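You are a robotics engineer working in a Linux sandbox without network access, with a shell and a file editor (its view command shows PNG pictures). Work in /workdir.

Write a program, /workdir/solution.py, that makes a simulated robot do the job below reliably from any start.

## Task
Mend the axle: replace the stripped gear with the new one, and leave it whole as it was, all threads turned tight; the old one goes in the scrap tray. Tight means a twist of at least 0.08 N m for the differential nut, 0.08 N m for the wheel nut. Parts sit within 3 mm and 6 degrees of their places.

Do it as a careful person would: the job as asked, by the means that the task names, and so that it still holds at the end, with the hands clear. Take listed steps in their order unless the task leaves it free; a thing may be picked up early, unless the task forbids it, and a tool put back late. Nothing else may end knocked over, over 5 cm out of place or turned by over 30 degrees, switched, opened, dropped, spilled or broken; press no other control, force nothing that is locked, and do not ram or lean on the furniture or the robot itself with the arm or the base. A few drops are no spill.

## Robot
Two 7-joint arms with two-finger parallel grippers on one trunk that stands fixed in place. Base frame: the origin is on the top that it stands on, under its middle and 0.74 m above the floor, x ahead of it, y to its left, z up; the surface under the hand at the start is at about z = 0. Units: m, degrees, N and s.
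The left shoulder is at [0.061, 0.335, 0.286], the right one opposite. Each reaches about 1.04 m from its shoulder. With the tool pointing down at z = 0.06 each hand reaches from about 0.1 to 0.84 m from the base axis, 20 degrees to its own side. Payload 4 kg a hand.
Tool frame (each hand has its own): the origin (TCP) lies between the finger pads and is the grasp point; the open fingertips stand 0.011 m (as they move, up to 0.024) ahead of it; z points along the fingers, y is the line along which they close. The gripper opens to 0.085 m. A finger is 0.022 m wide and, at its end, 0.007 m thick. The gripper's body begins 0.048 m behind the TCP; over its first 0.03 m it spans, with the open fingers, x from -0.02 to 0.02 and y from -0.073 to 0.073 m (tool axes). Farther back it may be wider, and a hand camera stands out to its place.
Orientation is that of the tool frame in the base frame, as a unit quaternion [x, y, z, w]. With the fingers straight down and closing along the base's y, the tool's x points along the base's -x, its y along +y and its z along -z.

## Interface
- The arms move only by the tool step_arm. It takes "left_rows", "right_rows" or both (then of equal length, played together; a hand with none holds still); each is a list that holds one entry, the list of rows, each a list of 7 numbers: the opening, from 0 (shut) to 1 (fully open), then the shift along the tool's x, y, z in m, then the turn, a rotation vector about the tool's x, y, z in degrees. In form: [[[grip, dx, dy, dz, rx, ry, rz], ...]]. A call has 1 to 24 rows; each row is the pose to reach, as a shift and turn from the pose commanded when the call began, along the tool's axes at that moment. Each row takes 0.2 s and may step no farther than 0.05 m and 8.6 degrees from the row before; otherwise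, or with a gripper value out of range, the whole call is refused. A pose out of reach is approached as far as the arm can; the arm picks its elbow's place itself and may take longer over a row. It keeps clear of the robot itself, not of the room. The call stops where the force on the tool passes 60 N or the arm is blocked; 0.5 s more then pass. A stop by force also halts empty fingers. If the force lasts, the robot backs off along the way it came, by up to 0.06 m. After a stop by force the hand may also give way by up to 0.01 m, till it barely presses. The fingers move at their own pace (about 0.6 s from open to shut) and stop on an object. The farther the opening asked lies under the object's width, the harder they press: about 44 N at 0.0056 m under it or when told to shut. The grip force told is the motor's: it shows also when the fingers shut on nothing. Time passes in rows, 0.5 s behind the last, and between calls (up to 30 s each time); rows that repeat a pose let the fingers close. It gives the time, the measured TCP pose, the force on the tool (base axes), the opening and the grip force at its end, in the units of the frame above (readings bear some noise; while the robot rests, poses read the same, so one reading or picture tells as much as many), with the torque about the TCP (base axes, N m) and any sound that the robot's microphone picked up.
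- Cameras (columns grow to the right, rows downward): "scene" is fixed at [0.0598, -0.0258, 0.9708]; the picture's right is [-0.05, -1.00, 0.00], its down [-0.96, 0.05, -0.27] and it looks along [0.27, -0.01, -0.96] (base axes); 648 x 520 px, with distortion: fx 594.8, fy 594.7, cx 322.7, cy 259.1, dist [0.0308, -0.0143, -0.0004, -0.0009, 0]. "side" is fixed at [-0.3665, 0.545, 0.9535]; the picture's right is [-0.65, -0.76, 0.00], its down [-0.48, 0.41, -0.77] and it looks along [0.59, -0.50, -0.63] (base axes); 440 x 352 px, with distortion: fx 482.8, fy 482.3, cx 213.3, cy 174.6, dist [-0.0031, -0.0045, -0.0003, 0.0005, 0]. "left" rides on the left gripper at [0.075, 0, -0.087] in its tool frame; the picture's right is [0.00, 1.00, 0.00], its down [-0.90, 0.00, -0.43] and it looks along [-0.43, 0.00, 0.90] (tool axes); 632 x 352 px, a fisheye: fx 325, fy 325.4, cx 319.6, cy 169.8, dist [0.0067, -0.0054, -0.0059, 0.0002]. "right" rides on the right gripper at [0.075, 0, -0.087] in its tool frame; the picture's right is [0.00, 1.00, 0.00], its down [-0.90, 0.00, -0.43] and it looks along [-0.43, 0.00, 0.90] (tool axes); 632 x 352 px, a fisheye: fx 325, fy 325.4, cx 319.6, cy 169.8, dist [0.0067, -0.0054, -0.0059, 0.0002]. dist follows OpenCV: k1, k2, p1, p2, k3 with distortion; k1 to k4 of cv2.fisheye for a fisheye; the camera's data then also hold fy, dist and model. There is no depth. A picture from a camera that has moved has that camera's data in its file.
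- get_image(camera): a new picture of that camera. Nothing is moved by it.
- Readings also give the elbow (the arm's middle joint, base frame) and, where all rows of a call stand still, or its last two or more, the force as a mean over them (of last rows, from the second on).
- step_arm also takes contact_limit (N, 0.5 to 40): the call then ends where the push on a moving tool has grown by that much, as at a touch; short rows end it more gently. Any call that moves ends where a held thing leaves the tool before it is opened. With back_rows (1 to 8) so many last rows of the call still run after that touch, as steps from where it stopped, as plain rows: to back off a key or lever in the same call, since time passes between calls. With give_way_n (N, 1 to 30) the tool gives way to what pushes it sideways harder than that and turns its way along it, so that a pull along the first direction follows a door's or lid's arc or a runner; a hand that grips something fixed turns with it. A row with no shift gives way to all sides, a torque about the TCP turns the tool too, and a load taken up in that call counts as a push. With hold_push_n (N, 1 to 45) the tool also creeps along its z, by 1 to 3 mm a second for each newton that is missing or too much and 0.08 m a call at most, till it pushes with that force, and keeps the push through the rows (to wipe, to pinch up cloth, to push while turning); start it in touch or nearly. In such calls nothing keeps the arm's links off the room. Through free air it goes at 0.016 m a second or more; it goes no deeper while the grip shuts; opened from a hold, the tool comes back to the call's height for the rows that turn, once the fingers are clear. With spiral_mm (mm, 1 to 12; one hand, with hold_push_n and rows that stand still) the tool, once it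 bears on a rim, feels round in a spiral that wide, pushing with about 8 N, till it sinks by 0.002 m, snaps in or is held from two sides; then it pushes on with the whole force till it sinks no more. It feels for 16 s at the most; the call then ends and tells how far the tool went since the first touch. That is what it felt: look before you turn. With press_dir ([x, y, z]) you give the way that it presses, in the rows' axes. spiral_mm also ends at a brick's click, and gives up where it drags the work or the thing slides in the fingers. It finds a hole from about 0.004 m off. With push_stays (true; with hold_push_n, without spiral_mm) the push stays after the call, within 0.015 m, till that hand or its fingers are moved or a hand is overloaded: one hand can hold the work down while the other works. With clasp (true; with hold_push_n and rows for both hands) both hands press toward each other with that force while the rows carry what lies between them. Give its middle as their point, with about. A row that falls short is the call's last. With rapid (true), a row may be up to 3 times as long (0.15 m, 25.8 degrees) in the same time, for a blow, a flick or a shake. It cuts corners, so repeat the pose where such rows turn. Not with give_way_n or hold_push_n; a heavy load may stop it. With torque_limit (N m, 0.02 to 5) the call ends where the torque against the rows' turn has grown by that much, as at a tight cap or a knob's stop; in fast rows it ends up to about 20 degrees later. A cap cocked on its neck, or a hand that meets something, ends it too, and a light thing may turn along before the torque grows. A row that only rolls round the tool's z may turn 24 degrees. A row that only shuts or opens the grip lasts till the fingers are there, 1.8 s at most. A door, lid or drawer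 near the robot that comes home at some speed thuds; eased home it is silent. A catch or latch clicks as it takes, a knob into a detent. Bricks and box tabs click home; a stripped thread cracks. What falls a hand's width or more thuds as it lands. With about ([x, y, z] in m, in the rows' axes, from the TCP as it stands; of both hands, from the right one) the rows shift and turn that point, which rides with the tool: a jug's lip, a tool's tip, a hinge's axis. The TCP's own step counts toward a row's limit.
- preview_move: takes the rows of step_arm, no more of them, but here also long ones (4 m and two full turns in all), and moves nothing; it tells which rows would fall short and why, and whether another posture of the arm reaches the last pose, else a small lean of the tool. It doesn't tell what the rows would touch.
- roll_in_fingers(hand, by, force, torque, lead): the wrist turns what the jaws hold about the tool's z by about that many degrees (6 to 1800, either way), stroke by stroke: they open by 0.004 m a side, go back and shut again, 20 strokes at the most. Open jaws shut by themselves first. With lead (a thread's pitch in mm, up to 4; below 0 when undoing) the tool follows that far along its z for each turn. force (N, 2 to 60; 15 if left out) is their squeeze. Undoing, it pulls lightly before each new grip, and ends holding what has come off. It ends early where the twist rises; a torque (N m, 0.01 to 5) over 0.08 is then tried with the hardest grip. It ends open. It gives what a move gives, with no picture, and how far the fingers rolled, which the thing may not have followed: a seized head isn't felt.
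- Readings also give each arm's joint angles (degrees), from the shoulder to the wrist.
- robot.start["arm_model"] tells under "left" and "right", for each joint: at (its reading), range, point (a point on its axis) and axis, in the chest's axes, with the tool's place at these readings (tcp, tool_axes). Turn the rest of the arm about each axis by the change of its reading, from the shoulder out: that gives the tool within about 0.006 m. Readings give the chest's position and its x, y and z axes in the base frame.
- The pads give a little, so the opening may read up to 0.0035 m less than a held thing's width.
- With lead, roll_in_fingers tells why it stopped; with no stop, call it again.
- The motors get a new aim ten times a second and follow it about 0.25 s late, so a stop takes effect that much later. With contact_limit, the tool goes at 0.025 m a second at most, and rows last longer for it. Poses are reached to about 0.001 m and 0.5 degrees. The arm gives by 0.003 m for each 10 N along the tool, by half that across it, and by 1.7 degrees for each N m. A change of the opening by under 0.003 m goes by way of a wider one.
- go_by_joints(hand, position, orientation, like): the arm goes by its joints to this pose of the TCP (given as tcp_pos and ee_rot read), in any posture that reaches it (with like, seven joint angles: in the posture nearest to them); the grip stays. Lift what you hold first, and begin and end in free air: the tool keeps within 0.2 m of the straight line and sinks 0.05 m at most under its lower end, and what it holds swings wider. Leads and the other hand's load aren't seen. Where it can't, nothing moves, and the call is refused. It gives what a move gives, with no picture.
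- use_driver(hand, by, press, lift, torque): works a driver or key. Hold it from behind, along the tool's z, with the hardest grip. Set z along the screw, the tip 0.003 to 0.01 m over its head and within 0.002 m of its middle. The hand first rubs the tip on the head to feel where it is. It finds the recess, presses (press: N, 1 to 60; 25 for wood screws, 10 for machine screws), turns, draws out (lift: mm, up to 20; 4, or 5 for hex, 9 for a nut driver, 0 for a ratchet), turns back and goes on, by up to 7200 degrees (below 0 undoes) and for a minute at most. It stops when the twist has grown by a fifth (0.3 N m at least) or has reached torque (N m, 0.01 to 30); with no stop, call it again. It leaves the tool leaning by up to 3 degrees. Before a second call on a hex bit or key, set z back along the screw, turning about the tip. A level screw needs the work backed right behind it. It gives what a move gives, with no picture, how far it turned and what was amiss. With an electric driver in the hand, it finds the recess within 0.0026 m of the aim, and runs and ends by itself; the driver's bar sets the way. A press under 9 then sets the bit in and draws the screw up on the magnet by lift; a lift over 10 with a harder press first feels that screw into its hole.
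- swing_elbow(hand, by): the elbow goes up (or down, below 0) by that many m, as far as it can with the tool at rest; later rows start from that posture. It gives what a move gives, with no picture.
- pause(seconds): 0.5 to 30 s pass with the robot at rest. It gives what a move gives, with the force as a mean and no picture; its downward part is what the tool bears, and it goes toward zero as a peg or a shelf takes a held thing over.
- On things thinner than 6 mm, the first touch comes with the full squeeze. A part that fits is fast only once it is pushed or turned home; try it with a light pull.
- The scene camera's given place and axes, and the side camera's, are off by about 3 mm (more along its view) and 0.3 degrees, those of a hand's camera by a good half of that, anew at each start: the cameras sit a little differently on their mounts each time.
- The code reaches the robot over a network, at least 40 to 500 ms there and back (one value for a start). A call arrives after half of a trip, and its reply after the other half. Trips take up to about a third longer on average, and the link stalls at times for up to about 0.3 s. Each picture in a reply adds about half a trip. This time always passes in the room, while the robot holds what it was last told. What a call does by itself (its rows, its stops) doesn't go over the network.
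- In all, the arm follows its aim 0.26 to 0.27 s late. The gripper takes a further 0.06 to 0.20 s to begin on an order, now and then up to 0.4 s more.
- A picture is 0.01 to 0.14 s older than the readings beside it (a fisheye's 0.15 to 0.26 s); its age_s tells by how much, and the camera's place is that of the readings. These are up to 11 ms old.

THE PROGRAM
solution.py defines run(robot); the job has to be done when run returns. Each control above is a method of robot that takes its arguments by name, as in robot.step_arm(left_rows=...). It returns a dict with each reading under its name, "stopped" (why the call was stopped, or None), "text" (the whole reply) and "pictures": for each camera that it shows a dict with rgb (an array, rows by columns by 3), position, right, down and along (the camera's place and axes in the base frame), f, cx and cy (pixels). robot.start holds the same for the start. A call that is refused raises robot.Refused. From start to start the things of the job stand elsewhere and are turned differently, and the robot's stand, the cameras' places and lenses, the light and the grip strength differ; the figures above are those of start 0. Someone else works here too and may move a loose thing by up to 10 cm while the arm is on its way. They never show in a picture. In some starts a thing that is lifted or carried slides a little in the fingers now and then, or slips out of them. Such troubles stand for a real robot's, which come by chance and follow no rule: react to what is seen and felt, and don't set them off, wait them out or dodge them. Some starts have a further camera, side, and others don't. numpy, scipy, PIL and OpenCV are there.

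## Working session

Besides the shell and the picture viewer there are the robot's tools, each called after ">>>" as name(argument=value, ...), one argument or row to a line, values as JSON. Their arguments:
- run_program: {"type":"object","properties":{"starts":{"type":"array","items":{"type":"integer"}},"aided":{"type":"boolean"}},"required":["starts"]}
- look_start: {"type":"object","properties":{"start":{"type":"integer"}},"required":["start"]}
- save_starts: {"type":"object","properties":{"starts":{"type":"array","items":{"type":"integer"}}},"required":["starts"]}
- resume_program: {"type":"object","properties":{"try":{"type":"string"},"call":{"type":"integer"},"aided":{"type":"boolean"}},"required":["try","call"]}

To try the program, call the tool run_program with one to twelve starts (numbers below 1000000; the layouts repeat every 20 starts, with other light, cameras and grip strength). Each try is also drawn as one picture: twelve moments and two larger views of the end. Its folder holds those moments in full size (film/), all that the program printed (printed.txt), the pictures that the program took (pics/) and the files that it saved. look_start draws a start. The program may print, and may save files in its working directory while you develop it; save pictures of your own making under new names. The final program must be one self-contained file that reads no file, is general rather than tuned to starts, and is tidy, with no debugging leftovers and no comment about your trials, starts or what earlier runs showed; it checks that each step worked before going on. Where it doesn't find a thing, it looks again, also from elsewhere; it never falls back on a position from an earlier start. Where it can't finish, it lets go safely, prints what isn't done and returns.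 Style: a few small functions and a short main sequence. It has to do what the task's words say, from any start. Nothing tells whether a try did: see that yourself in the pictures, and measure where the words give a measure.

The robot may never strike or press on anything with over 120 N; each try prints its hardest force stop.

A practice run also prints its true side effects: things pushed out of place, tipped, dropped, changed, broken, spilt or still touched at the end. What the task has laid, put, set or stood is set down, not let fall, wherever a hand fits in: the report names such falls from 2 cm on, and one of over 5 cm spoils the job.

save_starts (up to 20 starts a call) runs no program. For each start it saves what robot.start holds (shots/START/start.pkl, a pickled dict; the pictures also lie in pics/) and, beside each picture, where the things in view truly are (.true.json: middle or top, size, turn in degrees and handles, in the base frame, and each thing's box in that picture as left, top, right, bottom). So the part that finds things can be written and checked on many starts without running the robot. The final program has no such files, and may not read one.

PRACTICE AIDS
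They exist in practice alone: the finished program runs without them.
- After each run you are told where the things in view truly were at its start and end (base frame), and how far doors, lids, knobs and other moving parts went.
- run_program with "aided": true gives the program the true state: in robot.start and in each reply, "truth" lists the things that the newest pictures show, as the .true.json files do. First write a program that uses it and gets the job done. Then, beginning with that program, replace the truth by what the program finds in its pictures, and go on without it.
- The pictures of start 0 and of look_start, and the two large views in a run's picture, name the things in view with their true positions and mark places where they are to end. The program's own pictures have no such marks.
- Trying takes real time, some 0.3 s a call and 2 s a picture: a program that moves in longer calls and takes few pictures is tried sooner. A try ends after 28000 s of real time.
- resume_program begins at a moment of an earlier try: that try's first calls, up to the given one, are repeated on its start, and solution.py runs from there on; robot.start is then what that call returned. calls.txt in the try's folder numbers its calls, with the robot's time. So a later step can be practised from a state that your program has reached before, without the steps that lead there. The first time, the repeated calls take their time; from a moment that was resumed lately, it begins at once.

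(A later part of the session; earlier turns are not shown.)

```bash
cd /workdir/dev; cat motion.py parts.py
```

```text
"""Mend the axle: take it apart, scrap the stripped gear, fit the new one and build it up again.

Everything is found with the hand cameras. Heights are those of the base frame, in metres; angles are in degrees.
"""
import cv2
import numpy as np
from scipy.spatial.transform import Rotation as Rot

UP = np.array([0.0, 0.0, 1.0])
STILL = np.zeros(3)
SHUT, FULL_GAP = 0.0, 0.085
READY_X = 0.36
SHOULDER = {'left': np.array([0.061, 0.335]), 'right': np.array([0.061, -0.335])}


class Dropped(Exception):
    """The held part has left the fingers."""


class Stuck(Exception):
    """A step could not be done."""


def wrap(angle):
    return (angle + 180.0) % 360.0 - 180.0


def down(yaw=180.0, pitch=0.0):
    """Fingers down. At yaw 180 the camera is on the far side; pitch swings the fingers toward the camera's side."""
    return Rot.from_euler('ZY', [yaw, 180.0 + pitch], degrees=True)


def yaw_of(rot):
    closing = rot.apply([0, 1, 0])
    return np.degrees(np.arctan2(-closing[0], closing[1]))


def turned(xy, angle):
    """Points in the plane, turned about the origin."""
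    cos, sin = np.cos(np.radians(angle)), np.sin(np.radians(angle))
    return np.asarray(xy) @ np.array([[cos, sin], [-sin, cos]])


def apart(a, b):
    return np.linalg.norm(np.subtract(a[:2], b[:2]))


def tip_length(gap):
    """How far the fingertips stand ahead of the TCP at this opening."""
    return float(np.interp(gap, [0.02, 0.04, 0.05, 0.06, 0.073, 0.085], [0.0244, 0.0226, 0.0210, 0.0188, 0.0152, 0.011]))


# ---------------------------------------------------------------- one arm

class Hand:
    """One arm: keeps track of the pose last commanded and turns goals into rows."""

    def __init__(self, robot, side):
        self.robot, self.side = robot, side
        self.load, self.offset = None, STILL
        self.mount, self.axle = STILL, None
        self.read(robot.start)
        self.aim_gap = self.gap
        self.sync()

    def read(self, reply):
        self.stopped = reply['stopped']
        self.pos = np.array(reply[self.side + '_tcp_pos'])
        self.rot = Rot.from_quat(reply[self.side + '_ee_rot'])
        self.force = np.array(reply[self.side + '_force'])
        self.twist = reply[self.side + '_moment'][2]
        self.gap = reply[self.side + '_finger_gap']
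        self.joints = reply[self.side + '_joint angles']

    def sync(self):
        self.aim_pos, self.aim_rot = self.pos, self.rot

    def play(self, rows, **limits):
        """Run rows of (gap, shift, turn), given in tool axes from the commanded pose."""
        listed = [[float(np.clip(gap / FULL_GAP, 0, 1)), *map(float, shift), *map(float, turn)] for gap, shift, turn in rows]
        self.read(self.robot.step_arm(**{self.side + '_rows': [listed]}, **limits))
        self.aim_gap, shift, turn = rows[-1]
        start, way = self.aim_pos, self.aim_rot.apply(shift)
        self.aim_pos, self.aim_rot = start + way, self.aim_rot * Rot.from_rotvec(turn, degrees=True)
        error = np.linalg.norm(self.pos - self.aim_pos)
        if self.stopped and "row's line" in self.stopped and np.linalg.norm(turn) < 3:
            self.aim_pos = start + way * ((self.pos - start) @ way) / max(way @ way, 1e-12)
        elif self.stopped or error > 0.012:
            self.sync()
        elif 'hold_push_n' in limits:
            self.aim_pos[2] = self.pos[2] - 0.0003 * self.force[2]
        elif np.linalg.norm(self.force) < 2.0:
            gain = 0.3 if error < 0.003 else 0.7
            self.aim_pos = self.aim_pos + gain * (self.pos - self.aim_pos)
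            self.aim_rot = Rot.from_rotvec(gain * (self.rot * self.aim_rot.inv()).as_rotvec()) * self.aim_rot
        if self.load and (self.gap < self.load.width - 0.005 or 'left the tool' in (self.stopped or '')):
            self.load = None
            raise Dropped()

    def free_yaw(self, pos):
        """The yaw at which the last joint is in the middle of its range."""
        dx, dy = pos[:2] - SHOULDER[self.side]
        return np.degrees(np.arctan2(dy, dx)) + 180.0

    def winding(self):
        """How far the tool is turned from free_yaw, counted through the last joint."""
        joint = self.joints[6] * (-1 if self.side == 'left' else 1)
        return joint + wrap(yaw_of(self.aim_rot) - self.free_yaw(self.aim_pos) - joint)

    def go(self, pos, rot=None, gap=None, step=0.04, **limits):
        """Move in a straight line; a large change of yaw is rolled first, the way that the wrist allows."""
        pos = np.asarray(pos, float)
        rot = self.aim_rot if rot is None else rot
        gap = self.aim_gap if gap is None else gap
        roll = wrap(yaw_of(rot) - self.free_yaw(pos)) + self.free_yaw(pos) - self.free_yaw(self.aim_pos) - self.winding()
        if abs(roll) > 50:
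            self.play(roll_rows(-roll, self.aim_gap))
        for _ in range(4):
            shift = self.aim_rot.inv().apply(pos - self.aim_pos)
            turn = (self.aim_rot.inv() * rot).as_rotvec(degrees=True)
            steps = int(max(1, np.ceil(np.linalg.norm(shift) / step), np.ceil(np.linalg.norm(turn) / 8)))
            count = min(24, steps + (np.linalg.norm(shift) > 0.02 and not limits))
            shares = np.minimum(np.arange(1, count + 1) / steps, 1)
            self.play([(gap, shift * share, turn * share) for share in shares], **limits)
            if (limits and self.stopped) or (steps <= 24 and np.linalg.norm(self.pos - pos) < 0.012):
                return
            if self.stopped:
                break
        raise Stuck(f'the {self.side} hand did not get to {np.round(pos, 3)}')

    def rise(self, z, **options):
        self.go([*self.aim_pos[:2], z], **options)

    def reach(self, pos, within=0.0008, **options):
        """Go to a pose in free air and correct till the readings are close to it."""
        for _ in range(5):
            self.go(pos, **options)
            if np.all(np.abs(self.pos - pos) < within):
                return

    def set_gap(self, gap):
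        self.play([(gap, STILL, STILL)])

    def repose(self, pos, rot):
        """Go by the joints into the plain posture, with the elbow straight up."""
        sign = -1 if self.side == 'left' else 1
        free = self.free_yaw(np.asarray(pos))
        like = np.array([sign * (free - 180), 10, 0, 90, 0, 80, sign * wrap(yaw_of(rot) - free)])
        self.read(self.robot.go_by_joints(hand=self.side, position=np.asarray(pos).tolist(),
                                          orientation=rot.as_quat().tolist(), like=like.tolist()))
        self.sync()
        if np.linalg.norm(self.pos - pos) > 0.02:
            raise Stuck(f'the {self.side} hand did not get to {np.round(pos, 3)}')

    def draw_back(self):
        """Straight toward the trunk, away from the wall and whatever hangs on it."""
        shift = self.aim_rot.inv().apply([min(0, READY_X - self.pos[0]), 0, 0])
        self.play([(self.aim_gap, shift * k / 8, STILL) for k in range(1, 9)])

    def ready(self):
        """In front of the shoulder, upper arm upright: going through here keeps the elbow from swinging out."""
        self.repose([READY_X, 0.9 * SHOULDER[self.side][1], 0.36], down())

    def rest(self):
        """Fold up, high enough for the other arm to work below."""
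        self.ready()
        self.repose([READY_X - 0.06, SHOULDER[self.side][1], 0.62], down(180, 40))

    def look(self):
        return View(self.robot.get_image(camera=self.side)['pictures'][self.side], self.mount)


def roll_rows(angle, gap, shift=STILL, start=STILL, pace=24.0):
    count = max(1, int(np.ceil(abs(angle) / pace)))
    return [(gap, start + shift * k / count, UP * angle * k / count) for k in range(1, count + 1)]


# ---------------------------------------------------------------- the kit

THREAD_TURN = 2160.0


class Part:
    """A round part of the axle.

    width: where it is gripped; seat: height of its underside on the axle; clear: how far the fingertips stay
    above its underside; tint: log(red / green) and log(blue / green), less the mat's; rims: (radius, height) of
    the edges that show, the top one first; lead: thread pitch.
    """

    def __init__(self, name, width, height, bore, seat, clear, tint, rims=None, lead=0.0):
        self.name, self.width, self.height, self.bore, self.seat = name, width, height, bore, seat
        self.tint, self.lead = np.array(tint), lead
        self.rims = rims or [(width / 2, height), (width / 2, 0)]
        self.thread = lead * THREAD_TURN / 360
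        self.radius = max(width / 2, self.rims[-1][0])
        self.hold = clear + tip_length(width)
        self.squeeze = width - 0.008
        self.open = min(width + 0.018, 0.078)


OLD_GEAR = Part('stripped gear', 0.0493, 0.008, 0.008, 0.052, 0.0008, (0.37, -0.48))
NEW_GEAR = Part('new gear', 0.0493, 0.008, 0.008, 0.052, 0.0012, (0.26, -0.22))
HUB = Part('hub', 0.0218, 0.016, 0.008, 0.060, 0.006, (1.2, 0.86), rims=[(0.011, 0.016), (0.015, 0.003), (0.015, 0)])
BEARING = Part('thrust bearing', 0.018, 0.006, 0.008, 0.076, 0.0018, (0.29, -0.26))
SPRING = Part('spring', 0.0153, 0.011, 0.009, 0.082, 0.002, (-0.4, -0.73))
DIFF_NUT = Part('differential nut', 0.0196, 0.009, 0.008, 0.094, 0.002, (-0.48, 0.22), lead=0.00125)
WHEEL = Part('wheel', 0.0539, 0.044, 0.005, 0.064, 0.014, (0.33, -1.5), rims=[(0.02115, 0.044)])
WHEEL_NUT = Part('wheel nut', 0.0196, 0.012, 0.005, 0.1087, 0.0025, (1.85, -0.08), lead=0.0008)
STACK = [HUB, BEARING, SPRING, DIFF_NUT, WHEEL, WHEEL_NUT]

TRAY_TINT, TRAY_SIZE = np.array([1.25, -0.22]), np.array([0.11, 0.09])
MAT_Z, TRAY_Z, TRAY_RIM, BLOCK_Z, SHAFT_TOP = 0.002, 0.006, 0.024, 0.015, 0.118
TRAVEL_Z = 0.168
STROKE = 312.0
FLAT = np.eye(3)[:2]
BORE_POINTS = 24
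FINGER_ROW = 200
```

```bash
cd /workdir/dev; cat vision.py
```

```text
# ---------------------------------------------------------------- seeing

class View:
    """A picture of a hand's camera, which sits off its given place by mount (in its own axes)."""

    def __init__(self, picture, mount):
        self.lens = picture
        self.axes = np.array([picture[key] for key in ('right', 'down', 'along')])
        self.eye = picture['position'] + mount @ self.axes
        rgb = cv2.GaussianBlur(picture['rgb'].astype(np.float32), (0, 0), 0.8)
        self.slopes = [cv2.Sobel(np.log(rgb + 14), -1, *order, ksize=1) / 2 for order in ((1, 0), (0, 1))]
        tint = np.log((rgb[..., ::2] + 6) / (rgb[..., 1:2] + 6))
        self.tint = tint - mat_tint(tint[rgb[..., 2] > 30])

    def project(self, points):
        lens = self.lens
        x, y, z = np.moveaxis((points - self.eye) @ self.axes.T, -1, 0)
        across = np.hypot(x, y) + 1e-12
        angle = np.arctan2(across, z)
        scale = angle * np.polyval([*lens['dist'][3::-1], 1], angle ** 2) / across
        return np.stack([lens['cx'] + lens['f'] * x * scale, lens['cy'] + lens['fy'] * y * scale], -1)

    def sample(self, image, points):
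        return cv2.remap(image, self.project(points).astype(np.float32), None, cv2.INTER_LINEAR)

    def likeness(self, points, tint):
        """From 0 to 1: how near the colour at a table of points is to this tint."""
        return np.exp(-4 * np.sum((self.sample(self.tint, points) - tint) ** 2, -1) / (tint @ tint))

    def sharpness(self, points, tangents):
        """The contrast across an outline; each row of points is one placing of it."""
        middle = points[len(points) // 2]
        along = self.project(middle + tangents * 0.001) - self.project(middle)
        along /= np.linalg.norm(along, axis=-1, keepdims=True) + 1e-9
        slope = self.sample(self.slopes[0], points) * along[:, 1:] - self.sample(self.slopes[1], points) * along[:, :1]
        return np.sqrt(np.linalg.norm(slope, axis=-1))

    def ray(self, point):
        """The step toward the camera, from this point, that rises by 1 m."""
        return (self.eye - point) / (self.eye[2] - point[2])


def mat_tint(tints):
    """The mat is the bluest large thing in every picture; its tint tells the camera's colour cast."""
    blueness = tints[:, 1] - tints[:, 0]
    mat = np.median(tints[blueness > np.percentile(blueness, 75)], axis=0)
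    for _ in range(3):
        mat = np.median(tints[np.linalg.norm(tints - mat, axis=1) < 0.15], axis=0)
    return mat


def grid(x_range, y_range, z, pitch):
    return np.stack(np.meshgrid(np.arange(*x_range, pitch), np.arange(*y_range, pitch), [z]), -1)[:, :, 0]


def ring(count):
    angles = np.linspace(0, 2 * np.pi, count, endpoint=False)
    return np.stack([np.cos(angles), np.sin(angles), 0 * angles], 1)


def outline(view, part, place):
    """Points and tangents of the part's edges that the camera sees; those of the bore come last."""
    points, tangents = [], []
    for radius, height, count in [(*rim, 48) for rim in part.rims] + [(part.bore / 2, part.height, BORE_POINTS)]:
        outward = ring(count)
        rim = place + outward * radius + UP * height
        shown = (np.sum((view.eye - rim) * outward, 1) > 0) | (height > 0)
        points.append(rim[shown])
        tangents.append(np.cross(UP, outward[shown]))
    return np.concatenate(points), np.concatenate(tangents)


def fit(view, part, place, ways):
    """Shift the part by up to once each of these ways to where it matches: the place, its edges' and its colour's match."""
    points, tangents = outline(view, part, place)
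    shares = [np.linspace(-1, 1, 2 * int(np.linalg.norm(way) / 0.0005) + 3) for way in ways]
    steps = np.stack(np.meshgrid(*shares), -1).reshape(-1, len(ways)) @ np.array(ways)
    best = np.zeros(3)
    for scale in (1, 1 / 5):
        shifts = best + steps * scale
        sharpness = view.sharpness(points + shifts[:, None], tangents)
        best, edges = shifts[sharpness.mean(1).argmax()], sharpness[sharpness.mean(1).argmax()]
    radius = part.rims[0][0]
    face = place + best + UP * part.height + ring(48)[None] * max(0.78 * radius, radius - 0.0035)
    return place + best, np.percentile(edges[:-BORE_POINTS], 25), view.likeness(face, part.tint).mean()


def confirm(view, part, place, ways):
    """Where exactly the part is, if it is about where it is thought to be."""
    place, edge, colour = fit(view, part, place, ways)
    return place if edge > 0.17 and edge * colour > 0.1 else None


def coloured_rings(view, part, level, area):
    """Places on this level where a ring of the part's size and colour shows, clear of the fingers."""
    pitch, radius = 0.0015, part.rims[0][0]
    places = grid(*area, level, pitch)
    reach = np.arange(-int(1.6 * radius / pitch), int(1.6 * radius / pitch) + 1) * pitch
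    far = np.hypot(*np.meshgrid(reach, reach))
    inside, around = (far > max(part.bore / 2, radius - 0.007)) & (far < radius), far > 1.25 * radius
    match = cv2.filter2D(view.likeness(places + UP * part.height, part.tint), -1, inside / inside.sum() - around / around.sum())
    peaks = (match == cv2.dilate(match, np.ones((9, 9)))) & (match > 0.47)
    return [place for place in places[peaks] if view.project(place + UP * part.height)[1] < FINGER_ROW]


def find_part(view, part, levels, area, axle=None):
    """The best match of the part standing on one of these levels; what shows in line with the axle is left out."""
    matches = []
    for level in levels:
        for place in coloured_rings(view, part, level, area):
            sight = place + view.ray(place) * np.arange(0.02, 0.125, 0.01)[:, None]
            if axle is None or np.linalg.norm(sight[:, :2] - axle, axis=1).min() > 0.027:
                matches.append(fit(view, part, place, FLAT * 0.004))
    matches = [(edge * colour, place) for place, edge, colour in matches if edge > 0.26 and colour > 0.5]
    return max(matches, key=lambda match: match[0])[1] if matches else None


def find_on_shaft(view, part, axle):
    span = (SHAFT_TOP + 0.006 - part.seat) / 2
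    place = confirm(view, part, np.array([*axle, part.seat - 0.004 + span]), [UP * span])
    if place is not None and place[2] < part.seat + 0.003:
        place[2] = part.seat
    return place


def find_tray(view, area):
    """The middle of the red tray and the yaw of its long side, if all of its outline shows."""
    pitch = 0.002
    places = grid(*area, TRAY_RIM - 0.004, pitch)
    red = (view.likeness(places, TRAY_TINT) > 0.2).astype(np.uint8)
    for contour in cv2.findContours(red, cv2.RETR_EXTERNAL, cv2.CHAIN_APPROX_SIMPLE)[0]:
        middle, size, yaw = cv2.minAreaRect(contour)
        spare = np.sort(size)[::-1] * pitch - TRAY_SIZE
        if -0.002 < spare.min() and spare.max() < 0.015 and cv2.contourArea(contour) > 0.75 * np.prod(size):
            return places[0, 0, :2] + np.array(middle) * pitch, yaw + 90 * (size[1] > size[0])
    return None


def is_bare(view, spot, radius):
    """Whether nothing but the mat shows round this spot."""
    points = spot + np.array([ring(24) * r for r in np.linspace(0.003, radius, 8)])
    return np.mean(np.linalg.norm(view.sample(view.tint, points), axis=-1) > 0.25) < 0.06
```

```bash
cd /workdir/dev; cat job.py
```

```text
# ---------------------------------------------------------------- the bench

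ROOM = 0.008
LOOKOUTS = np.array([[0.10, 0], [0.01, 0], [0.11, -0.16], [0.11, 0.16], [0.02, -0.16], [0.02, 0.12]])


class Bench:
    """The two hands and what is known about the things on the mat."""

    def __init__(self, robot):
        self.hands = {side: Hand(robot, side) for side in SHOULDER}
        self.hand = self.hands['right']
        self.tray = self.block = None
        self.places, self.clutter, self.slid = {}, [], []

    @property
    def axle(self):
        return self.hand.axle

    @property
    def area(self):
        """The ranges of x and y that the mat round the axle takes, with a margin."""
        return self.axle[:, None] + [[-0.16, 0.23], [-0.38, 0.32]]

    def use(self, side):
        """Bring this hand over the mat; the other one gets out of its way."""
        if side != self.hand.side:
            self.hand.rise(max(self.hand.aim_pos[2], 0.28))
            self.hand.rest()
            self.hand = self.hands[side]
            self.hand.ready()
            self.hand.repose([*(self.axle + [0.06, 0]), 0.28], down())
        return self.hand

    def hand_for(self, xy):
        return self.use('left' if reaches('left', xy) else 'right')

    def find(self, view, part):
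        """Where the part's underside is, if it stands off the axle and shows in this view."""
        levels = {NEW_GEAR: [BLOCK_Z, MAT_Z], OLD_GEAR: [TRAY_Z, MAT_Z]}.get(part, [MAT_Z])
        return find_part(view, part, levels, self.area, self.axle)

    def obstacles(self, but):
        """Upright cylinders (x, y, radius, top) that stand for the stand, the leaflet, the tray and the loose parts."""
        (x, y), (middle, yaw) = self.axle, self.tray
        rim = ring(24)[:, :2] / np.abs(ring(24)[:, :2]).max(1, keepdims=True) * TRAY_SIZE / 2
        things = [(x, y, 0.028, 0.125), (x, y, 0.036, 0.05), (x, y, 0.05, 0.008), (0, 0, 0.06, 0.3)]
        things += [(x + 0.21 + z / 2, y + dy, 0.01, z) for z in (0.02, 0.06, 0.1, 0.14) for dy in np.arange(-0.26, 0.3, 0.02)]
        things += [(*point, 0.005, TRAY_RIM) for point in middle + turned(rim, yaw)]
        things += [(*spot[:2], 0.02, 0.03) for spot in self.clutter] + [(*self.block, 0.04, 0.01)]
        things += [(*at[:2], part.radius, at[2] + part.height) for part, at in self.places.items() if part is not but]
        return np.array(things)


def reaches(side, xy):
    return apart(xy, SHOULDER[side]) > 0.262


def clearance(things, part, place, yaw):
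    """The room between these things and the open gripper round the part, with its camera and line of sight."""
    x, y = turned(things[:, :2] - place[:2], -yaw).T
    height = things[:, 3] - (place[2] + part.hold - tip_length(part.width))
    side = np.minimum(part.open / 2 + np.interp(height, [0, 0.025, 0.04, 0.06, 0.08], [0.008, 0.014, 0.03, 0.04, 0.07]), 0.075)
    back = np.interp(height, [0.06, 0.07, 0.085], [0.013, 0.02, 0.04])
    front = np.interp(height, [0.015, 0.07, 0.085], [0.013, 0.04, 0.1])
    beyond = np.maximum([np.abs(y) - side, np.maximum(x - back, -x - front)], 0)
    return np.min((np.hypot(*beyond) - things[:, 2])[height > -0.006])


def best_yaw(bench, part, place):
    """The yaw nearest to the usual one that leaves the gripper room, else the one with the most room."""
    things, free = bench.obstacles(part), bench.hand.free_yaw(place)
    yaws = [yaw for yaw in 180 + np.arange(-165, 181, 15) if abs(wrap(yaw - free)) < 150]
    return max(yaws, key=lambda yaw: (min(clearance(things, part, place, yaw), ROOM), -abs(yaw - 180)))


def free_spot(bench, part):
    """The place on the mat behind the axle that is nearest to it and has room for the part and the fingers."""
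    things = bench.obstacles(part)
    spots = grid((0.09, 0.17), (-0.26, 0.27), MAT_Z, 0.005).reshape(-1, 3)
    spots = spots[np.argsort(np.hypot(spots[:, 0] * 1.5, spots[:, 1]))] + [*bench.axle, 0]
    for yaws in ([180], [90, 135, 225]):
        for spot in spots:
            gap = np.min(np.linalg.norm(things[:, :2] - spot[:2], axis=1) - things[:, 2]) - part.radius
            if (gap > 0.018 and apart(spot, bench.tray[0]) > 0.06
                    and all(reaches(side, spot - [0.005, 0, 0]) for side in ('left', bench.hand.side))
                    and any(clearance(things, part, spot, yaw) > ROOM + 0.003 for yaw in yaws)):
                return spot
    raise Stuck(f'there is no free place for the {part.name}')


def travel(hand, xy, yaw=180.0, gap=None, z=TRAVEL_Z):
    """Up to a height that clears the axle, then across."""
    if hand.pos[2] < TRAVEL_Z - 0.005:
        hand.rise(TRAVEL_Z)
    hand.go([*xy[:2], z], down(yaw), gap, step=0.02 if hand.load else 0.04)


def search(bench, what, finder, z=0.27):
    """Look from one place after another till the finder sees the thing."""
    for spot in bench.axle + LOOKOUTS:
        hand = bench.hand if reaches(bench.hand.side, spot) else bench.hand_for(spot)
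        travel(hand, spot, gap=FULL_GAP, z=z)
        found = finder(hand.look())
        if found is not None:
            return found
    raise Stuck(f'the {what} is nowhere to be seen')


def look_at_shaft(hand, part, yaw):
    """Where the part is on the shaft, or None; looks from this yaw and, if need be, from two more."""
    for yaw in (yaw, 130, 230):
        travel(hand, hand.axle, yaw, part.open)
        place = find_on_shaft(hand.look(), part, hand.axle)
        if place is not None:
            return place
    return None


def calibrate(hand):
    """Look at the wheel from opposite sides: their mean is the axle, what is left over is the camera's offset."""
    views, seen = [], []
    for winding in (90, -90):
        place = np.array([*hand.axle, WHEEL.seat])
        hand.reach(place + UP * 0.1, rot=down(hand.free_yaw(place) + winding), gap=WHEEL.open, within=0.005)
        views.append(hand.look())
        place = confirm(views[-1], WHEEL, place, FLAT * 0.012)
        if place is None:
            raise Stuck('the wheel is not where it showed before')
        seen.append(fit(views[-1], WHEEL, place, [*FLAT * 0.001, views[-1].ray(place + UP * WHEEL.height) * 0.008])[0])
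    hand.axle = np.mean(seen, 0)[:2]
    hand.mount = np.mean([view.axes @ ([*hand.axle, WHEEL.seat] - place) for view, place in zip(views, seen)], 0)


def survey(bench):
    """Find the axle with both hands' cameras, then the tray and the new gear."""
    left, right = bench.hands['left'], bench.hands['right']
    for hand in (left, right):
        hand.draw_back()
    left.rest()
    right.axle = np.array([0.19, 0.0])
    right.repose([0.29, 0.0, 0.33], down())
    right.axle = search(bench, 'axle', lambda view: find_part(view, WHEEL, [WHEEL.seat], ((0.05, 0.42), (-0.3, 0.3))), 0.33)[:2]
    calibrate(right)
    left.axle = right.axle
    calibrate(bench.use('left'))
    bench.places = {part: np.array([*bench.axle, part.seat]) for part in [OLD_GEAR] + STACK}
    bench.tray = search(bench, 'tray', lambda view: find_tray(view, bench.area))
    bench.places[NEW_GEAR] = search(bench, NEW_GEAR.name, lambda view: bench.find(view, NEW_GEAR))
    bench.block = bench.places[NEW_GEAR][:2]


# ---------------------------------------------------------------- taking hold

def grip(hand, part, place):
    """From above the part, go down round it and close; whether it is in the fingers."""
    goal = place + UP * part.hold
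    hand.reach(place + UP * (part.height + 0.004 + tip_length(part.open)), gap=part.open)
    hand.go(goal, step=0.005, contact_limit=8)
    if hand.stopped:
        if hand.pos[2] > goal[2] + 0.009:
            return False
        goal[2] = hand.pos[2] + 0.003
    hand.reach(goal)
    hand.set_gap(part.squeeze)
    if abs(hand.gap - part.width) > 0.003:
        hand.set_gap(part.open)
        return False
    hand.load, hand.offset = part, hand.rot.inv().apply(place - hand.pos) * [1, 0, 0]
    return True


def let_go(hand, part):
    hand.load = None
    hand.set_gap(part.open)


def feel_round(hand, press):
    """Press lightly, down (1) or up (-1), and circle till the held part slips past what it has caught on."""
    hand.play([(hand.aim_gap, STILL, STILL)] * 2, hold_push_n=8, spiral_mm=3, press_dir=[0, 0, press])


def lift_off(hand):
    """Draw the held part up and off the shaft, unless it holds fast."""
    hand.rise(hand.aim_pos[2] + 0.004, step=0.002, contact_limit=12)
    if hand.stopped and hand.load.lead:
        return False
    xy = hand.axle - hand.rot.apply(hand.offset)[:2]
    for _ in range(4):
        hand.go([*xy, max(hand.aim_pos[2], SHAFT_TOP + 0.008 + hand.load.hold)], step=0.004, contact_limit=6)
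        if not hand.stopped:
            return True
        feel_round(hand, -1)
        xy = hand.pos[:2]
    return False


def regrip(hand, nut, z, winding):
    """Open, centre on the nut, whose underside is at z, and roll to this winding of the wrist."""
    shift = hand.aim_rot.inv().apply([*hand.axle, z + nut.hold] - hand.aim_pos)
    rows = [(hand.aim_gap, shift * UP, STILL), (nut.open, shift * UP, STILL), (nut.open, shift, STILL)]
    rows += roll_rows(hand.winding() - winding, nut.open, start=shift)
    hand.load = None
    hand.play(rows + rows[-1:])


def turn(hand, nut, angle, squeeze, pull=0.0, pace=24.0, **limits):
    """Close on the nut and roll it along its thread, then pull if asked; returns the angle that the hand went."""
    before = hand.winding()
    rows = [(squeeze, STILL, STILL)] + roll_rows(angle, squeeze, UP * nut.lead * angle / 360, pace=pace)
    if pull:
        rows += [(squeeze, rows[-1][1] - UP * pull, rows[-1][2])] * 3
    hand.play(rows, **limits)
    if abs(hand.gap - nut.width) > 0.004:
        hand.load = None
        raise Dropped()
    return before - hand.winding()


def unscrew(hand, nut, z):
    """Undo the nut stroke by stroke till it follows a light pull."""
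    for stroke in range(12):
        if stroke:
            regrip(hand, nut, min(z + nut.lead * STROKE * stroke / 360, nut.seat + nut.thread + 0.001), -STROKE / 2)
        turn(hand, nut, -STROKE, SHUT, pull=0.003)
        if hand.force[2] > -2.5:
            hand.load, hand.offset = nut, STILL
            if lift_off(hand):
                return True
    return False


def take_off(hand, part, place):
    if not grip(hand, part, place):
        return False
    if unscrew(hand, part, place[2]) if part.lead else lift_off(hand):
        return True
    let_go(hand, part)
    return False


def pick_up(bench, part, place):
    """Look again from close by, since a loose part may have been moved, and take it."""
    hand = bench.hand
    travel(hand, place, best_yaw(bench, part, place), part.open)
    hand.go(place + UP * (part.height + 0.05), step=0.03)
    place = confirm(hand.look(), part, place, FLAT * 0.005)
    if place is None or not grip(hand, part, place):
        return False
    hand.rise(hand.aim_pos[2] + 0.02, step=0.01)
    return True


def fetch(bench, part):
    """Find the part, first where it was last, and take it from there; whether it is in the fingers."""
    place, seen = bench.places[part], None
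    hand = bench.hand_for(place)
    if apart(place, bench.axle) > 0.02:
        travel(hand, place, gap=part.open)
        seen = bench.find(hand.look(), part)
    if seen is None:
        seen = look_at_shaft(hand, part, hand.free_yaw(bench.axle) - STROKE / 2 if part.lead else 180.0)
        if seen is not None:
            bench.places[part] = seen
            return take_off(hand, part, seen)
        seen = search(bench, part.name, lambda view: bench.find(view, part))
    bench.places[part] = seen
    return apart(seen, place) < 0.02 and bench.hand_for(seen) is hand and pick_up(bench, part, seen)


# ---------------------------------------------------------------- putting down

def set_down(bench, part, place):
    """Lower the held part till it bears, let go and see that it stands there."""
    hand = bench.hand
    goal = place + UP * part.hold
    hand.go(goal + UP * 0.018, step=0.03)
    for depth in (0.004, 0.010, 0.016):
        hand.go(goal - UP * depth, step=0.002, contact_limit=3)
        if hand.stopped:
            break
    else:
        raise Stuck(f'the {part.name} met nothing to stand on')
    let_go(hand, part)
    hand.go(place + UP * (part.height + 0.06), step=0.03)
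    seen = confirm(hand.look(), part, place, FLAT * 0.012)
    bench.places[part] = place if seen is None else seen
    return seen is not None


def park(bench, part):
    """Stand the held part on a bare place of the mat."""
    for _ in range(6):
        spot = free_spot(bench, part)
        travel(bench.hand, spot, best_yaw(bench, part, spot))
        if is_bare(bench.hand.look(), spot, min(part.radius + 0.012, 0.03)):
            return set_down(bench, part, spot)
        bench.clutter.append(spot)
    raise Stuck(f'there is no bare place for the {part.name}')


def scrap(bench, part):
    """Lay the held gear in the middle of the tray."""
    for _ in range(4):
        middle, yaw = bench.tray
        travel(bench.hand, middle, 90 + yaw % 180)
        tray = find_tray(bench.hand.look(), bench.area)
        if tray is None:
            park(bench, part)
            bench.tray = search(bench, 'tray', lambda view: find_tray(view, bench.area))
            return False
        bench.tray = tray
        if apart(tray[0], middle) < 0.005 and abs(wrap(2 * (tray[1] - yaw))) < 20:
            if not set_down(bench, part, np.array([*tray[0], TRAY_Z])):
                return False
            travel(bench.hand, tray[0], 90 + yaw % 180)
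            bench.tray = find_tray(bench.hand.look(), bench.area) or tray
            return apart(bench.tray[0], bench.places[part]) < 0.025
    return False


# ---------------------------------------------------------------- building up

def held_offset(bench, part):
    """How far the held part's bore is beside the TCP, or None if the part has slid in the fingers."""
    hand = bench.hand
    offset = hand.rot.apply(hand.offset)
    expected = hand.pos + offset - UP * part.hold
    slide = fit(hand.look(), part, expected, [hand.rot.apply([0.008, 0, 0])])[0] - expected
    if np.linalg.norm(slide) > 0.002 + 0.0007 * bench.slid.count(part):
        bench.slid.append(part)
        return None
    return (offset + slide / 2)[:2]


def slide_down(hand, part, xy):
    """Lower the held part over the shaft till it bears, a nut on its thread's start; feel for the hole where it catches."""
    hand.reach([*xy, SHAFT_TOP + 0.006 + part.hold], within=0.0006)
    z = part.seat + part.thread + part.hold
    for _ in range(5):
        hand.go([*xy, z - 0.004], step=0.003, contact_limit=4)
        if hand.pos[2] > z + 0.003:
            feel_round(hand, 1)
        if hand.pos[2] < z + 0.003:
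            return True
        xy = hand.pos[:2]
    return False


def tighten(hand, nut, torque):
    """With the hardest grip, turn till the twist reaches this torque; then creep on, to take up any recoil."""
    regrip(hand, nut, nut.seat, 70)
    turn(hand, nut, 60, SHUT, pace=3, torque_limit=torque)
    if not hand.stopped:
        return False
    twists = []
    while len(twists) < 3 or (len(twists) < 12 and np.mean(twists[-3:]) < 0.15):
        hand.play([(SHUT, STILL, UP * (1 if twists and twists[-1] > 0.18 else 4))] * 3)
        twists.append(hand.twist)
    return True


def screw_down(hand, nut):
    """Start the held nut on its thread and turn it tight; whether it went all the way."""
    z, soft = nut.seat + nut.thread, nut.width - 0.004
    done = turn(hand, nut, STROKE, nut.squeeze, hold_push_n=3)
    hand.rise(hand.aim_pos[2] + 0.004, step=0.002)
    if hand.force[2] > -2.5:
        return False
    for stroke in range(14):
        regrip(hand, nut, max(nut.seat, z - nut.lead * done / 360), STROKE / 2)
        loose = THREAD_TURN - 70 - done
        if loose > 24:
            done += turn(hand, nut, min(loose, STROKE), soft, torque_limit=0.08)
        else:
            done += turn(hand, nut, 130, soft, pace=6, torque_limit=0.06)
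        if (hand.stopped or done > THREAD_TURN + 130) and tighten(hand, nut, 0.13 if stroke < 11 else 0.1):
            return done > THREAD_TURN - 400
    return False


def put_on(bench, part):
    """Put the held part on the shaft, a nut screwed tight, and see that it sits in its place."""
    hand = bench.hand
    travel(hand, bench.axle, hand.free_yaw(bench.axle) + STROKE / 2 if part.lead else 180.0)
    offset = held_offset(bench, part)
    if offset is None:
        return False
    bench.places[part] = np.array([*bench.axle, part.seat])
    placed = slide_down(hand, part, bench.axle - offset) and (not part.lead or screw_down(hand, part))
    if not placed and hand.load and lift_off(hand):
        return False
    let_go(hand, part)
    place = look_at_shaft(hand, part, yaw_of(hand.aim_rot))
    return placed and place is not None and place[2] < part.seat + 0.001


# ---------------------------------------------------------------- the job

def bring(bench, part, deliver):
    """Fetch the part and deliver it; after a miss, a slide or a slip, begin again from wherever it is then."""
    for _ in range(10):
        try:
            if fetch(bench, part) and deliver(bench, part):
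                return
            if bench.hand.load:
                park(bench, part)
        except Dropped:
            bench.places[part] = bench.hand.pos * [1, 1, 0]
            bench.hand.play([(part.open, STILL, STILL)] * 6)
    raise Stuck(f'too many tries with the {part.name}')


def withdraw(bench):
    """Set down what is still held, and lift the open hand clear."""
    hand = bench.hand
    try:
        if hand.load and (apart(hand.pos, hand.axle) > 0.01 or hand.pos[2] - hand.load.hold > SHAFT_TOP):
            park(bench, hand.load)
        hand.load = None
        hand.set_gap(hand.gap + 0.015)
        hand.rise(max(hand.aim_pos[2], 0.26))
    except (Stuck, Dropped, hand.robot.Refused) as trouble:
        print('The hand could not withdraw:', repr(trouble))


def run(robot):
    steps = [(part, park) for part in reversed(STACK)] + [(OLD_GEAR, scrap)] + [(part, put_on) for part in [NEW_GEAR] + STACK]
    bench = Bench(robot)
    try:
        survey(bench)
        while steps:
            bring(bench, *steps[0])
            steps.pop(0)
        print('The axle is mended.')
    except (Stuck, robot.Refused) as trouble:
        print(f'Stopped: {trouble}. Not done:', ', '.join(f'{deliver.__name__} {part.name}' for part, deliver in steps))
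    withdraw(bench)
```

```bash
cd /workdir; cat dev/wrap.py; cat dev/s.sh; ls runs/026_start1; for d in runs/026_*; do echo "== $d"; grep -h '!!' $d/log.txt $d/printed.txt 2>/dev/null | cut -c1-200; grep -h -i 'leant\|lean' $d/log.txt $d/calls.txt 2>/dev/null | head -3 | cut -c1-200; done
```

```text
# ---------------- development wrapper ----------------
import pickle as _pk, time as _time, sys as _sys, functools as _ft
np.set_printoptions(suppress=True, precision=4, linewidth=220)
_LOG = open('log.txt', 'w')
def log(*a): print(*a, file=_LOG, flush=True)
_TAG = ['']; _SEEN = {}; _B = [None]
_NAMES = ('stripped gear', 'new gear', 'differential hub', 'thrust bearing', 'differential spring', 'differential nut', 'foam wheel', 'wheel nut', 'scrap tray')

class _Spy:
    def __init__(s, robot):
        s._r, s.start, s.Refused, s.n, s.truth, s.last = robot, robot.start, robot.Refused, 0, robot.start.get('truth'), robot.start
    def __getattr__(s, name):
        f = getattr(s._r, name)
        def call(**kw):
            fr = _sys._getframe(1); who = []
            while fr and fr.f_code.co_name not in ('run', '_run'):
                who.append(fr.f_code.co_name); fr = fr.f_back
            who = '/'.join(w for w in reversed(who) if w not in ('play', 'call', 'bring', 'w', '<listcomp>', '<genexpr>', '<lambda>'))
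            try:
                r = f(**kw)
            except s.Refused as e:
                log('   REFUSED', who, name, e); raise
            s.n += name != 'preview_move'
            if name == 'preview_move':
                log('   preview', who, r['text'][:300]); return r
            if name == 'get_image':
                cam = kw['camera']; s.truth = r.get('truth'); H = _B[0].hands.get(cam) if _B[0] else None
                _pk.dump({'pic': r['pictures'][cam], 'truth': s.truth, 'who': who, 'cam': cam, 'tag': _TAG[0], 'mount': H and H.mount, 'axle': H and H.axle,
                          'r': {k: v for k, v in s.last.items() if k not in ('pictures', 'truth', 'arm_model')}}, open(f'p{s.n:03d}.pkl', 'wb'))
                log(f'{s.n:3d} t{s.last["clock"]:.0f} {who} PIC {cam} {_TAG[0]}')
                for t in s.truth or []:
                    if 'centre' in t and t['name'] in _NAMES:
                        key = (tuple(t['centre']), round(t['tilt'] / 2), t['yaw'] if 'nut' in t['name'] else 0)
                        if _SEEN.get(t['name']) != key:
                            _SEEN[t['name']] = key
                            log('        T', t['name'], t['centre'], 'yaw', t['yaw'], 'tilt', t['tilt'], t['foot_top_z'])
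                return r
            s.last = r
            k = kw.get('hand') or ('left' if 'left_rows' in kw else 'right' if 'right_rows' in kw else 'left')
            R = Rot.from_quat(r[k + '_ee_rot']); x = R.apply([-1, 0, 0]); a = R.apply([0, 0, 1])
            ex = [l for l in r['text'].split('\n') if l and not l.startswith(('left_', 'right_', 'left joints', 'right joints', 'chest', 'clock', 'stopped in'))]
            st = (r['stopped'] or '').replace('stopped in ', '').replace('the commanded pose', 'cmd')
            st = st.replace("the force on the tool changed by as much as was asked; cmd now lies on the row's line, as far along as the tool got", 'TOUCH').replace('; cmd is now the measured one', '')
            log(f"{s.n:3d} t{r['clock']:.0f} {who} {k[0].upper()} {np.round(np.array(r[k + '_tcp_pos']) * 1e3, 1)} yaw{np.degrees(np.arctan2(x[1], x[0])):.0f} tl{np.round(np.degrees(a[:2]), 1)} F{r[k + '_force']} Mz{r[k + '_moment'][2]} g{r[k + '_finger_gap'] * 1e3:.1f}/{r[k + '_gripper_force']:.0f} J{[int(v) for v in r[k + '_joint angles']]} ey{r[k + '_elbow'][1]:.2f}", st, ex or '')
            return r
        return call

def _trace(name, before=None, after=None):
    f = globals()[name]
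    @_ft.wraps(f)
    def w(*a, **k):
        if before: before(*a, **k)
        try:
            r = f(*a, **k)
        except Dropped:
            if name in ('fetch', 'park', 'put_on', 'scrap'): log('   !! DROPPED in', name, _TAG[0])
            raise
        if after: after(r, *a, **k)
        return r
    globals()[name] = w

def _begin(bench, part, deliver):
    _TAG[0] = part.name; log('====', deliver.__name__, part.name)
def _miss(name):
    return lambda r, *a, **k: (r is None or r is False or r is np.False_) and log('   !!', name, 'missed', _TAG[0])
_trace('survey', lambda b: _B.__setitem__(0, b))
_trace('bring', _begin)
_trace('fit', None, lambda r, v, part, place, ways: log('        fit', part.name, np.round(r[0] * 1e3, 1), 'by', np.round((r[0] - place) * 1e3, 1), 'edge %.2f colour %.2f' % r[1:]))
_trace('find_tray', None, lambda r, *a: log('        tray', r))
_trace('calibrate', None, lambda r, h: log('        CAL', h.side, np.round(h.axle * 1e3, 2), np.round(h.mount * 1e3, 2)))
for _n in ('fetch', 'park', 'put_on', 'scrap', 'grip', 'lift_off', 'unscrew', 'set_down', 'is_bare', 'held_offset', 'slide_down', 'tighten', 'screw_down', 'confirm'):
    _trace(_n, None, _miss(_n))

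_run = run
def run(robot):
    t = _time.time()
    _run(_Spy(robot))
    log('wall', round(_time.time() - t))
#!/bin/bash
# s.sh rundir from to : compact log
awk -v a=$2 -v b=$3 '{ if ($1 ~ /^[0-9]+$/) n=$1; if (n>=a && n<=b) print }' /workdir/runs/$1/log.txt | sed -E 's/ J\[[^]]*\] ey[-0-9.]*//; s/\(left hand\)|\(right hand\)//; s/  +/ /g' | cut -c1-${4:-150}
calls.txt
film
film.png
log.txt
p007.pkl
p010.pkl
p013.pkl
p020.pkl
p023.pkl
p026.pkl
p028.pkl
p031.pkl
p056.pkl
p061.pkl
p064.pkl
p077.pkl
p082.pkl
p086.pkl
p109.pkl
p114.pkl
p117.pkl
p128.pkl
p133.pkl
p136.pkl
p146.pkl
p151.pkl
p154.pkl
p163.pkl
p168.pkl
p171.pkl
p184.pkl
p189.pkl
p192.pkl
p199.pkl
p202.pkl
p210.pkl
p219.pkl
p226.pkl
p229.pkl
p240.pkl
p248.pkl
p250.pkl
p253.pkl
p261.pkl
p268.pkl
p270.pkl
p273.pkl
p282.pkl
p291.pkl
p293.pkl
p296.pkl
p307.pkl
p339.pkl
p341.pkl
p344.pkl
p352.pkl
p359.pkl
p361.pkl
p364.pkl
p374.pkl
p414.pkl
pics
printed.txt
solution.py
== runs/026_start1
== runs/026_start10
   !! grip missed hub
   !! fetch missed hub
   !! fetch missed hub
== runs/026_start15
== runs/026_start16
== runs/026_start19
   !! DROPPED in park thrust bearing
   !! fetch missed thrust bearing
== runs/026_start2
== runs/026_start23
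== runs/026_start24
== runs/026_start4
== runs/026_start6
   !! confirm missed hub
   !! fetch missed hub
   !! fetch missed hub
== runs/026_start7
== runs/026_start8
```

```bash
cd /workdir; for d in runs/026_*; do echo "== $d"; grep -E '^ +T .*nut' $d/log.txt | awk '{print}' | sed -E 's/ +/ /g' | grep -E 'differential nut' | tail -2; grep -E '^ +T .*nut' $d/log.txt | sed -E 's/ +/ /g'| grep 'wheel nut' | tail -2; grep -E 'tighten' $d/log.txt | grep -oE 'Mz[-0-9.]+' | tr '\n' ' '; echo; done
```

```text
== runs/026_start1
 T differential nut [0.234, -0.01, 0.147] yaw -78.0 tilt 0 [0.143, 0.152]
 T differential nut [0.233, -0.01, 0.098] yaw -78.0 tilt 0 [0.094, 0.103]
 T wheel nut [0.231, -0.01, 0.148] yaw -74.0 tilt 0 [0.142, 0.154]
 T wheel nut [0.233, -0.01, 0.115] yaw -74.0 tilt 0 [0.109, 0.121]
Mz-0.04 Mz-0.05 Mz0.03 Mz0.05 Mz0.11 Mz0.08 Mz0.13 Mz0.22 Mz0.13 Mz0.0 Mz-0.05 Mz0.01 Mz0.0 Mz0.12 Mz0.1 Mz0.22 Mz0.09 Mz0.13 Mz0.12 Mz0.13 Mz0.04 Mz0.07 Mz0.1 
== runs/026_start10
 T differential nut [0.283, -0.01, 0.147] yaw -72.0 tilt 0 [0.142, 0.151]
 T differential nut [0.283, -0.01, 0.098] yaw -73.0 tilt 0 [0.094, 0.103]
 T wheel nut [0.284, -0.012, 0.151] yaw -71.0 tilt 0 [0.145, 0.157]
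 T wheel nut [0.283, -0.01, 0.115] yaw -72.0 tilt 0 [0.109, 0.121]
Mz0.01 Mz-0.08 Mz0.03 Mz0.09 Mz0.06 Mz0.09 Mz0.1 Mz0.07 Mz0.04 Mz0.0 Mz0.01 Mz0.03 Mz0.06 Mz0.06 Mz0.03 Mz-0.05 Mz0.12 Mz0.1 Mz0.15 Mz0.14 Mz0.07 Mz0.07 Mz0.01 Mz0.04 Mz0.03 Mz0.07 Mz0.03 Mz0.05 
== runs/026_start15
 T differential nut [0.183, 0.041, 0.148] yaw -83.0 tilt 1 [0.144, 0.153]
 T differential nut [0.183, 0.04, 0.098] yaw -83.0 tilt 0 [0.094, 0.103]
 T wheel nut [0.183, 0.04, 0.146] yaw -81.0 tilt 0 [0.14, 0.152]
 T wheel nut [0.183, 0.04, 0.115] yaw -104.0 tilt 0 [0.109, 0.121]
Mz-0.02 Mz-0.13 Mz0.08 Mz0.07 Mz0.07 Mz0.02 Mz0.01 Mz0.14 Mz0.06 Mz0.11 Mz0.04 Mz0.06 Mz-0.01 Mz0.04 Mz0.01 Mz-0.07 Mz0.08 Mz0.07 Mz0.0 Mz0.1 Mz0.08 Mz0.11 Mz0.06 Mz0.1 Mz0.06 Mz0.07 Mz0.1 Mz0.13 
== runs/026_start16
 T differential nut [0.235, 0.038, 0.147] yaw -74.0 tilt 1 [0.142, 0.151]
 T differential nut [0.233, 0.04, 0.098] yaw -75.0 tilt 0 [0.094, 0.103]
 T wheel nut [0.233, 0.039, 0.148] yaw -73.0 tilt 0 [0.142, 0.154]
 T wheel nut [0.233, 0.04, 0.115] yaw -74.0 tilt 0 [0.109, 0.121]
Mz0.0 Mz0.0 Mz0.08 Mz0.09 Mz0.13 Mz0.18 Mz0.14 Mz-0.03 Mz-0.09 Mz0.07 Mz0.1 Mz0.09 Mz0.13 Mz0.09 Mz0.06 Mz0.02 Mz0.09 Mz0.12 Mz0.1 Mz0.08 Mz0.02 
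== runs/026_start19
 T differential nut [0.133, 0.039, 0.146] yaw -139.0 tilt 0 [0.142, 0.151]
 T differential nut [0.133, 0.04, 0.098] yaw -139.0 tilt 0 [0.094, 0.103]
 T wheel nut [0.134, 0.041, 0.148] yaw -45.0 tilt 1 [0.141, 0.154]
 T wheel nut [0.133, 0.04, 0.115] yaw -46.0 tilt 0 [0.109, 0.121]
Mz-0.02 Mz-0.14 Mz0.04 Mz0.05 Mz0.04 Mz0.07 Mz0.1 Mz0.02 Mz0.14 Mz0.1 Mz0.02 Mz-0.01 Mz0.06 Mz0.15 Mz0.01 Mz-0.1 Mz0.09 Mz0.07 Mz0.13 Mz0.12 Mz0.11 Mz0.07 Mz0.05 Mz0.03 Mz0.06 Mz0.08 Mz0.03 Mz0.09 
== runs/026_start2
 T differential nut [0.283, -0.008, 0.146] yaw -66.0 tilt 0 [0.141, 0.151]
 T differential nut [0.283, -0.01, 0.098] yaw -67.0 tilt 0 [0.094, 0.103]
 T wheel nut [0.283, -0.008, 0.148] yaw -67.0 tilt 0 [0.142, 0.154]
 T wheel nut [0.283, -0.01, 0.115] yaw -68.0 tilt 0 [0.109, 0.121]
Mz0.01 Mz-0.06 Mz0.06 Mz0.12 Mz0.13 Mz0.13 Mz0.26 Mz-0.02 Mz-0.06 Mz0.03 Mz0.08 Mz0.07 Mz0.27 Mz0.27 
== runs/026_start23
 T differential nut [0.134, 0.04, 0.147] yaw -75.0 tilt 0 [0.142, 0.151]
 T differential nut [0.133, 0.04, 0.098] yaw -77.0 tilt 0 [0.094, 0.103]
 T wheel nut [0.133, 0.04, 0.149] yaw -68.0 tilt 0 [0.143, 0.155]
 T wheel nut [0.133, 0.04, 0.115] yaw -69.0 tilt 0 [0.109, 0.121]
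Mz0.0 Mz-0.06 Mz0.0 Mz0.05 Mz0.14 Mz0.1 Mz0.09 Mz-0.01 Mz0.01 Mz0.15 Mz0.06 Mz0.13 Mz0.08 Mz0.15 Mz-0.01 Mz-0.12 Mz0.07 Mz0.09 Mz0.08 Mz-0.04 Mz0.07 Mz0.14 Mz0.16 Mz0.08 Mz0.13 Mz0.06 Mz0.13 Mz0.06 
== runs/026_start24
 T differential nut [0.283, 0.04, 0.145] yaw -66.0 tilt 1 [0.141, 0.15]
 T differential nut [0.283, 0.04, 0.098] yaw -67.0 tilt 0 [0.094, 0.103]
 T wheel nut [0.283, 0.041, 0.147] yaw -65.0 tilt 0 [0.141, 0.153]
 T wheel nut [0.283, 0.04, 0.115] yaw -67.0 tilt 0 [0.109, 0.121]
Mz0.02 Mz-0.02 Mz0.11 Mz0.04 Mz0.11 Mz0.14 Mz0.24 Mz-0.01 Mz-0.13 Mz0.15 Mz0.14 Mz0.15 Mz0.08 Mz0.24 
== runs/026_start4
 T differential nut [0.282, 0.039, 0.149] yaw -66.0 tilt 0 [0.145, 0.154]
 T differential nut [0.283, 0.04, 0.098] yaw -67.0 tilt 0 [0.094, 0.103]
 T wheel nut [0.282, 0.039, 0.147] yaw -66.0 tilt 1 [0.141, 0.153]
 T wheel nut [0.283, 0.04, 0.115] yaw -66.0 tilt 0 [0.109, 0.121]
Mz0.01 Mz-0.13 Mz0.11 Mz0.12 Mz0.0 Mz0.13 Mz0.13 Mz0.09 Mz0.1 Mz0.05 Mz-0.07 Mz0.09 Mz0.05 Mz0.06 Mz-0.03 Mz-0.05 Mz0.08 Mz0.1 Mz0.04 Mz0.18 Mz0.21 Mz0.2 
== runs/026_start6
 T differential nut [0.234, 0.043, 0.146] yaw -80.0 tilt 1 [0.141, 0.151]
 T differential nut [0.233, 0.04, 0.098] yaw -80.0 tilt 0 [0.094, 0.103]
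 T wheel nut [0.233, 0.041, 0.149] yaw -74.0 tilt 1 [0.143, 0.155]
 T wheel nut [0.233, 0.04, 0.115] yaw -75.0 tilt 0 [0.109, 0.121]
Mz-0.03 Mz-0.1 Mz0.09 Mz0.09 Mz0.05 Mz0.04 Mz0.11 Mz0.12 Mz0.15 Mz0.11 Mz0.05 Mz-0.03 Mz0.03 Mz0.11 Mz0.02 Mz-0.13 Mz0.11 Mz0.11 Mz0.11 Mz0.14 Mz0.13 Mz0.16 Mz0.02 Mz0.09 Mz0.01 Mz0.04 Mz0.09 Mz0.11 
== runs/026_start7
 T differential nut [0.233, 0.04, 0.147] yaw -83.0 tilt 1 [0.142, 0.152]
 T differential nut [0.233, 0.04, 0.098] yaw -87.0 tilt 0 [0.094, 0.103]
 T wheel nut [0.233, 0.04, 0.149] yaw -74.0 tilt 1 [0.142, 0.155]
 T wheel nut [0.233, 0.04, 0.115] yaw -90.0 tilt 0 [0.109, 0.121]
Mz0.03 Mz-0.09 Mz0.0 Mz0.05 Mz0.07 Mz0.16 Mz0.07 Mz-0.01 Mz0.08 Mz0.13 Mz0.13 Mz0.09 Mz0.03 Mz0.07 Mz0.0 Mz-0.13 Mz0.07 Mz0.02 Mz0.05 Mz0.08 Mz0.04 Mz0.0 Mz0.11 Mz0.08 Mz0.13 Mz0.07 Mz0.06 Mz0.02 
== runs/026_start8
 T differential nut [0.283, -0.01, 0.149] yaw -67.0 tilt 0 [0.144, 0.153]
 T differential nut [0.283, -0.01, 0.098] yaw -68.0 tilt 0 [0.094, 0.103]
 T wheel nut [0.284, -0.01, 0.148] yaw -69.0 tilt 1 [0.142, 0.154]
 T wheel nut [0.283, -0.01, 0.115] yaw -70.0 tilt 0 [0.109, 0.121]
Mz0.03 Mz-0.04 Mz0.01 Mz-0.01 Mz0.15 Mz0.05 Mz0.13 Mz0.29 Mz0.0 Mz-0.06 Mz0.09 Mz-0.03 Mz0.14 Mz0.19 Mz0.18 
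```

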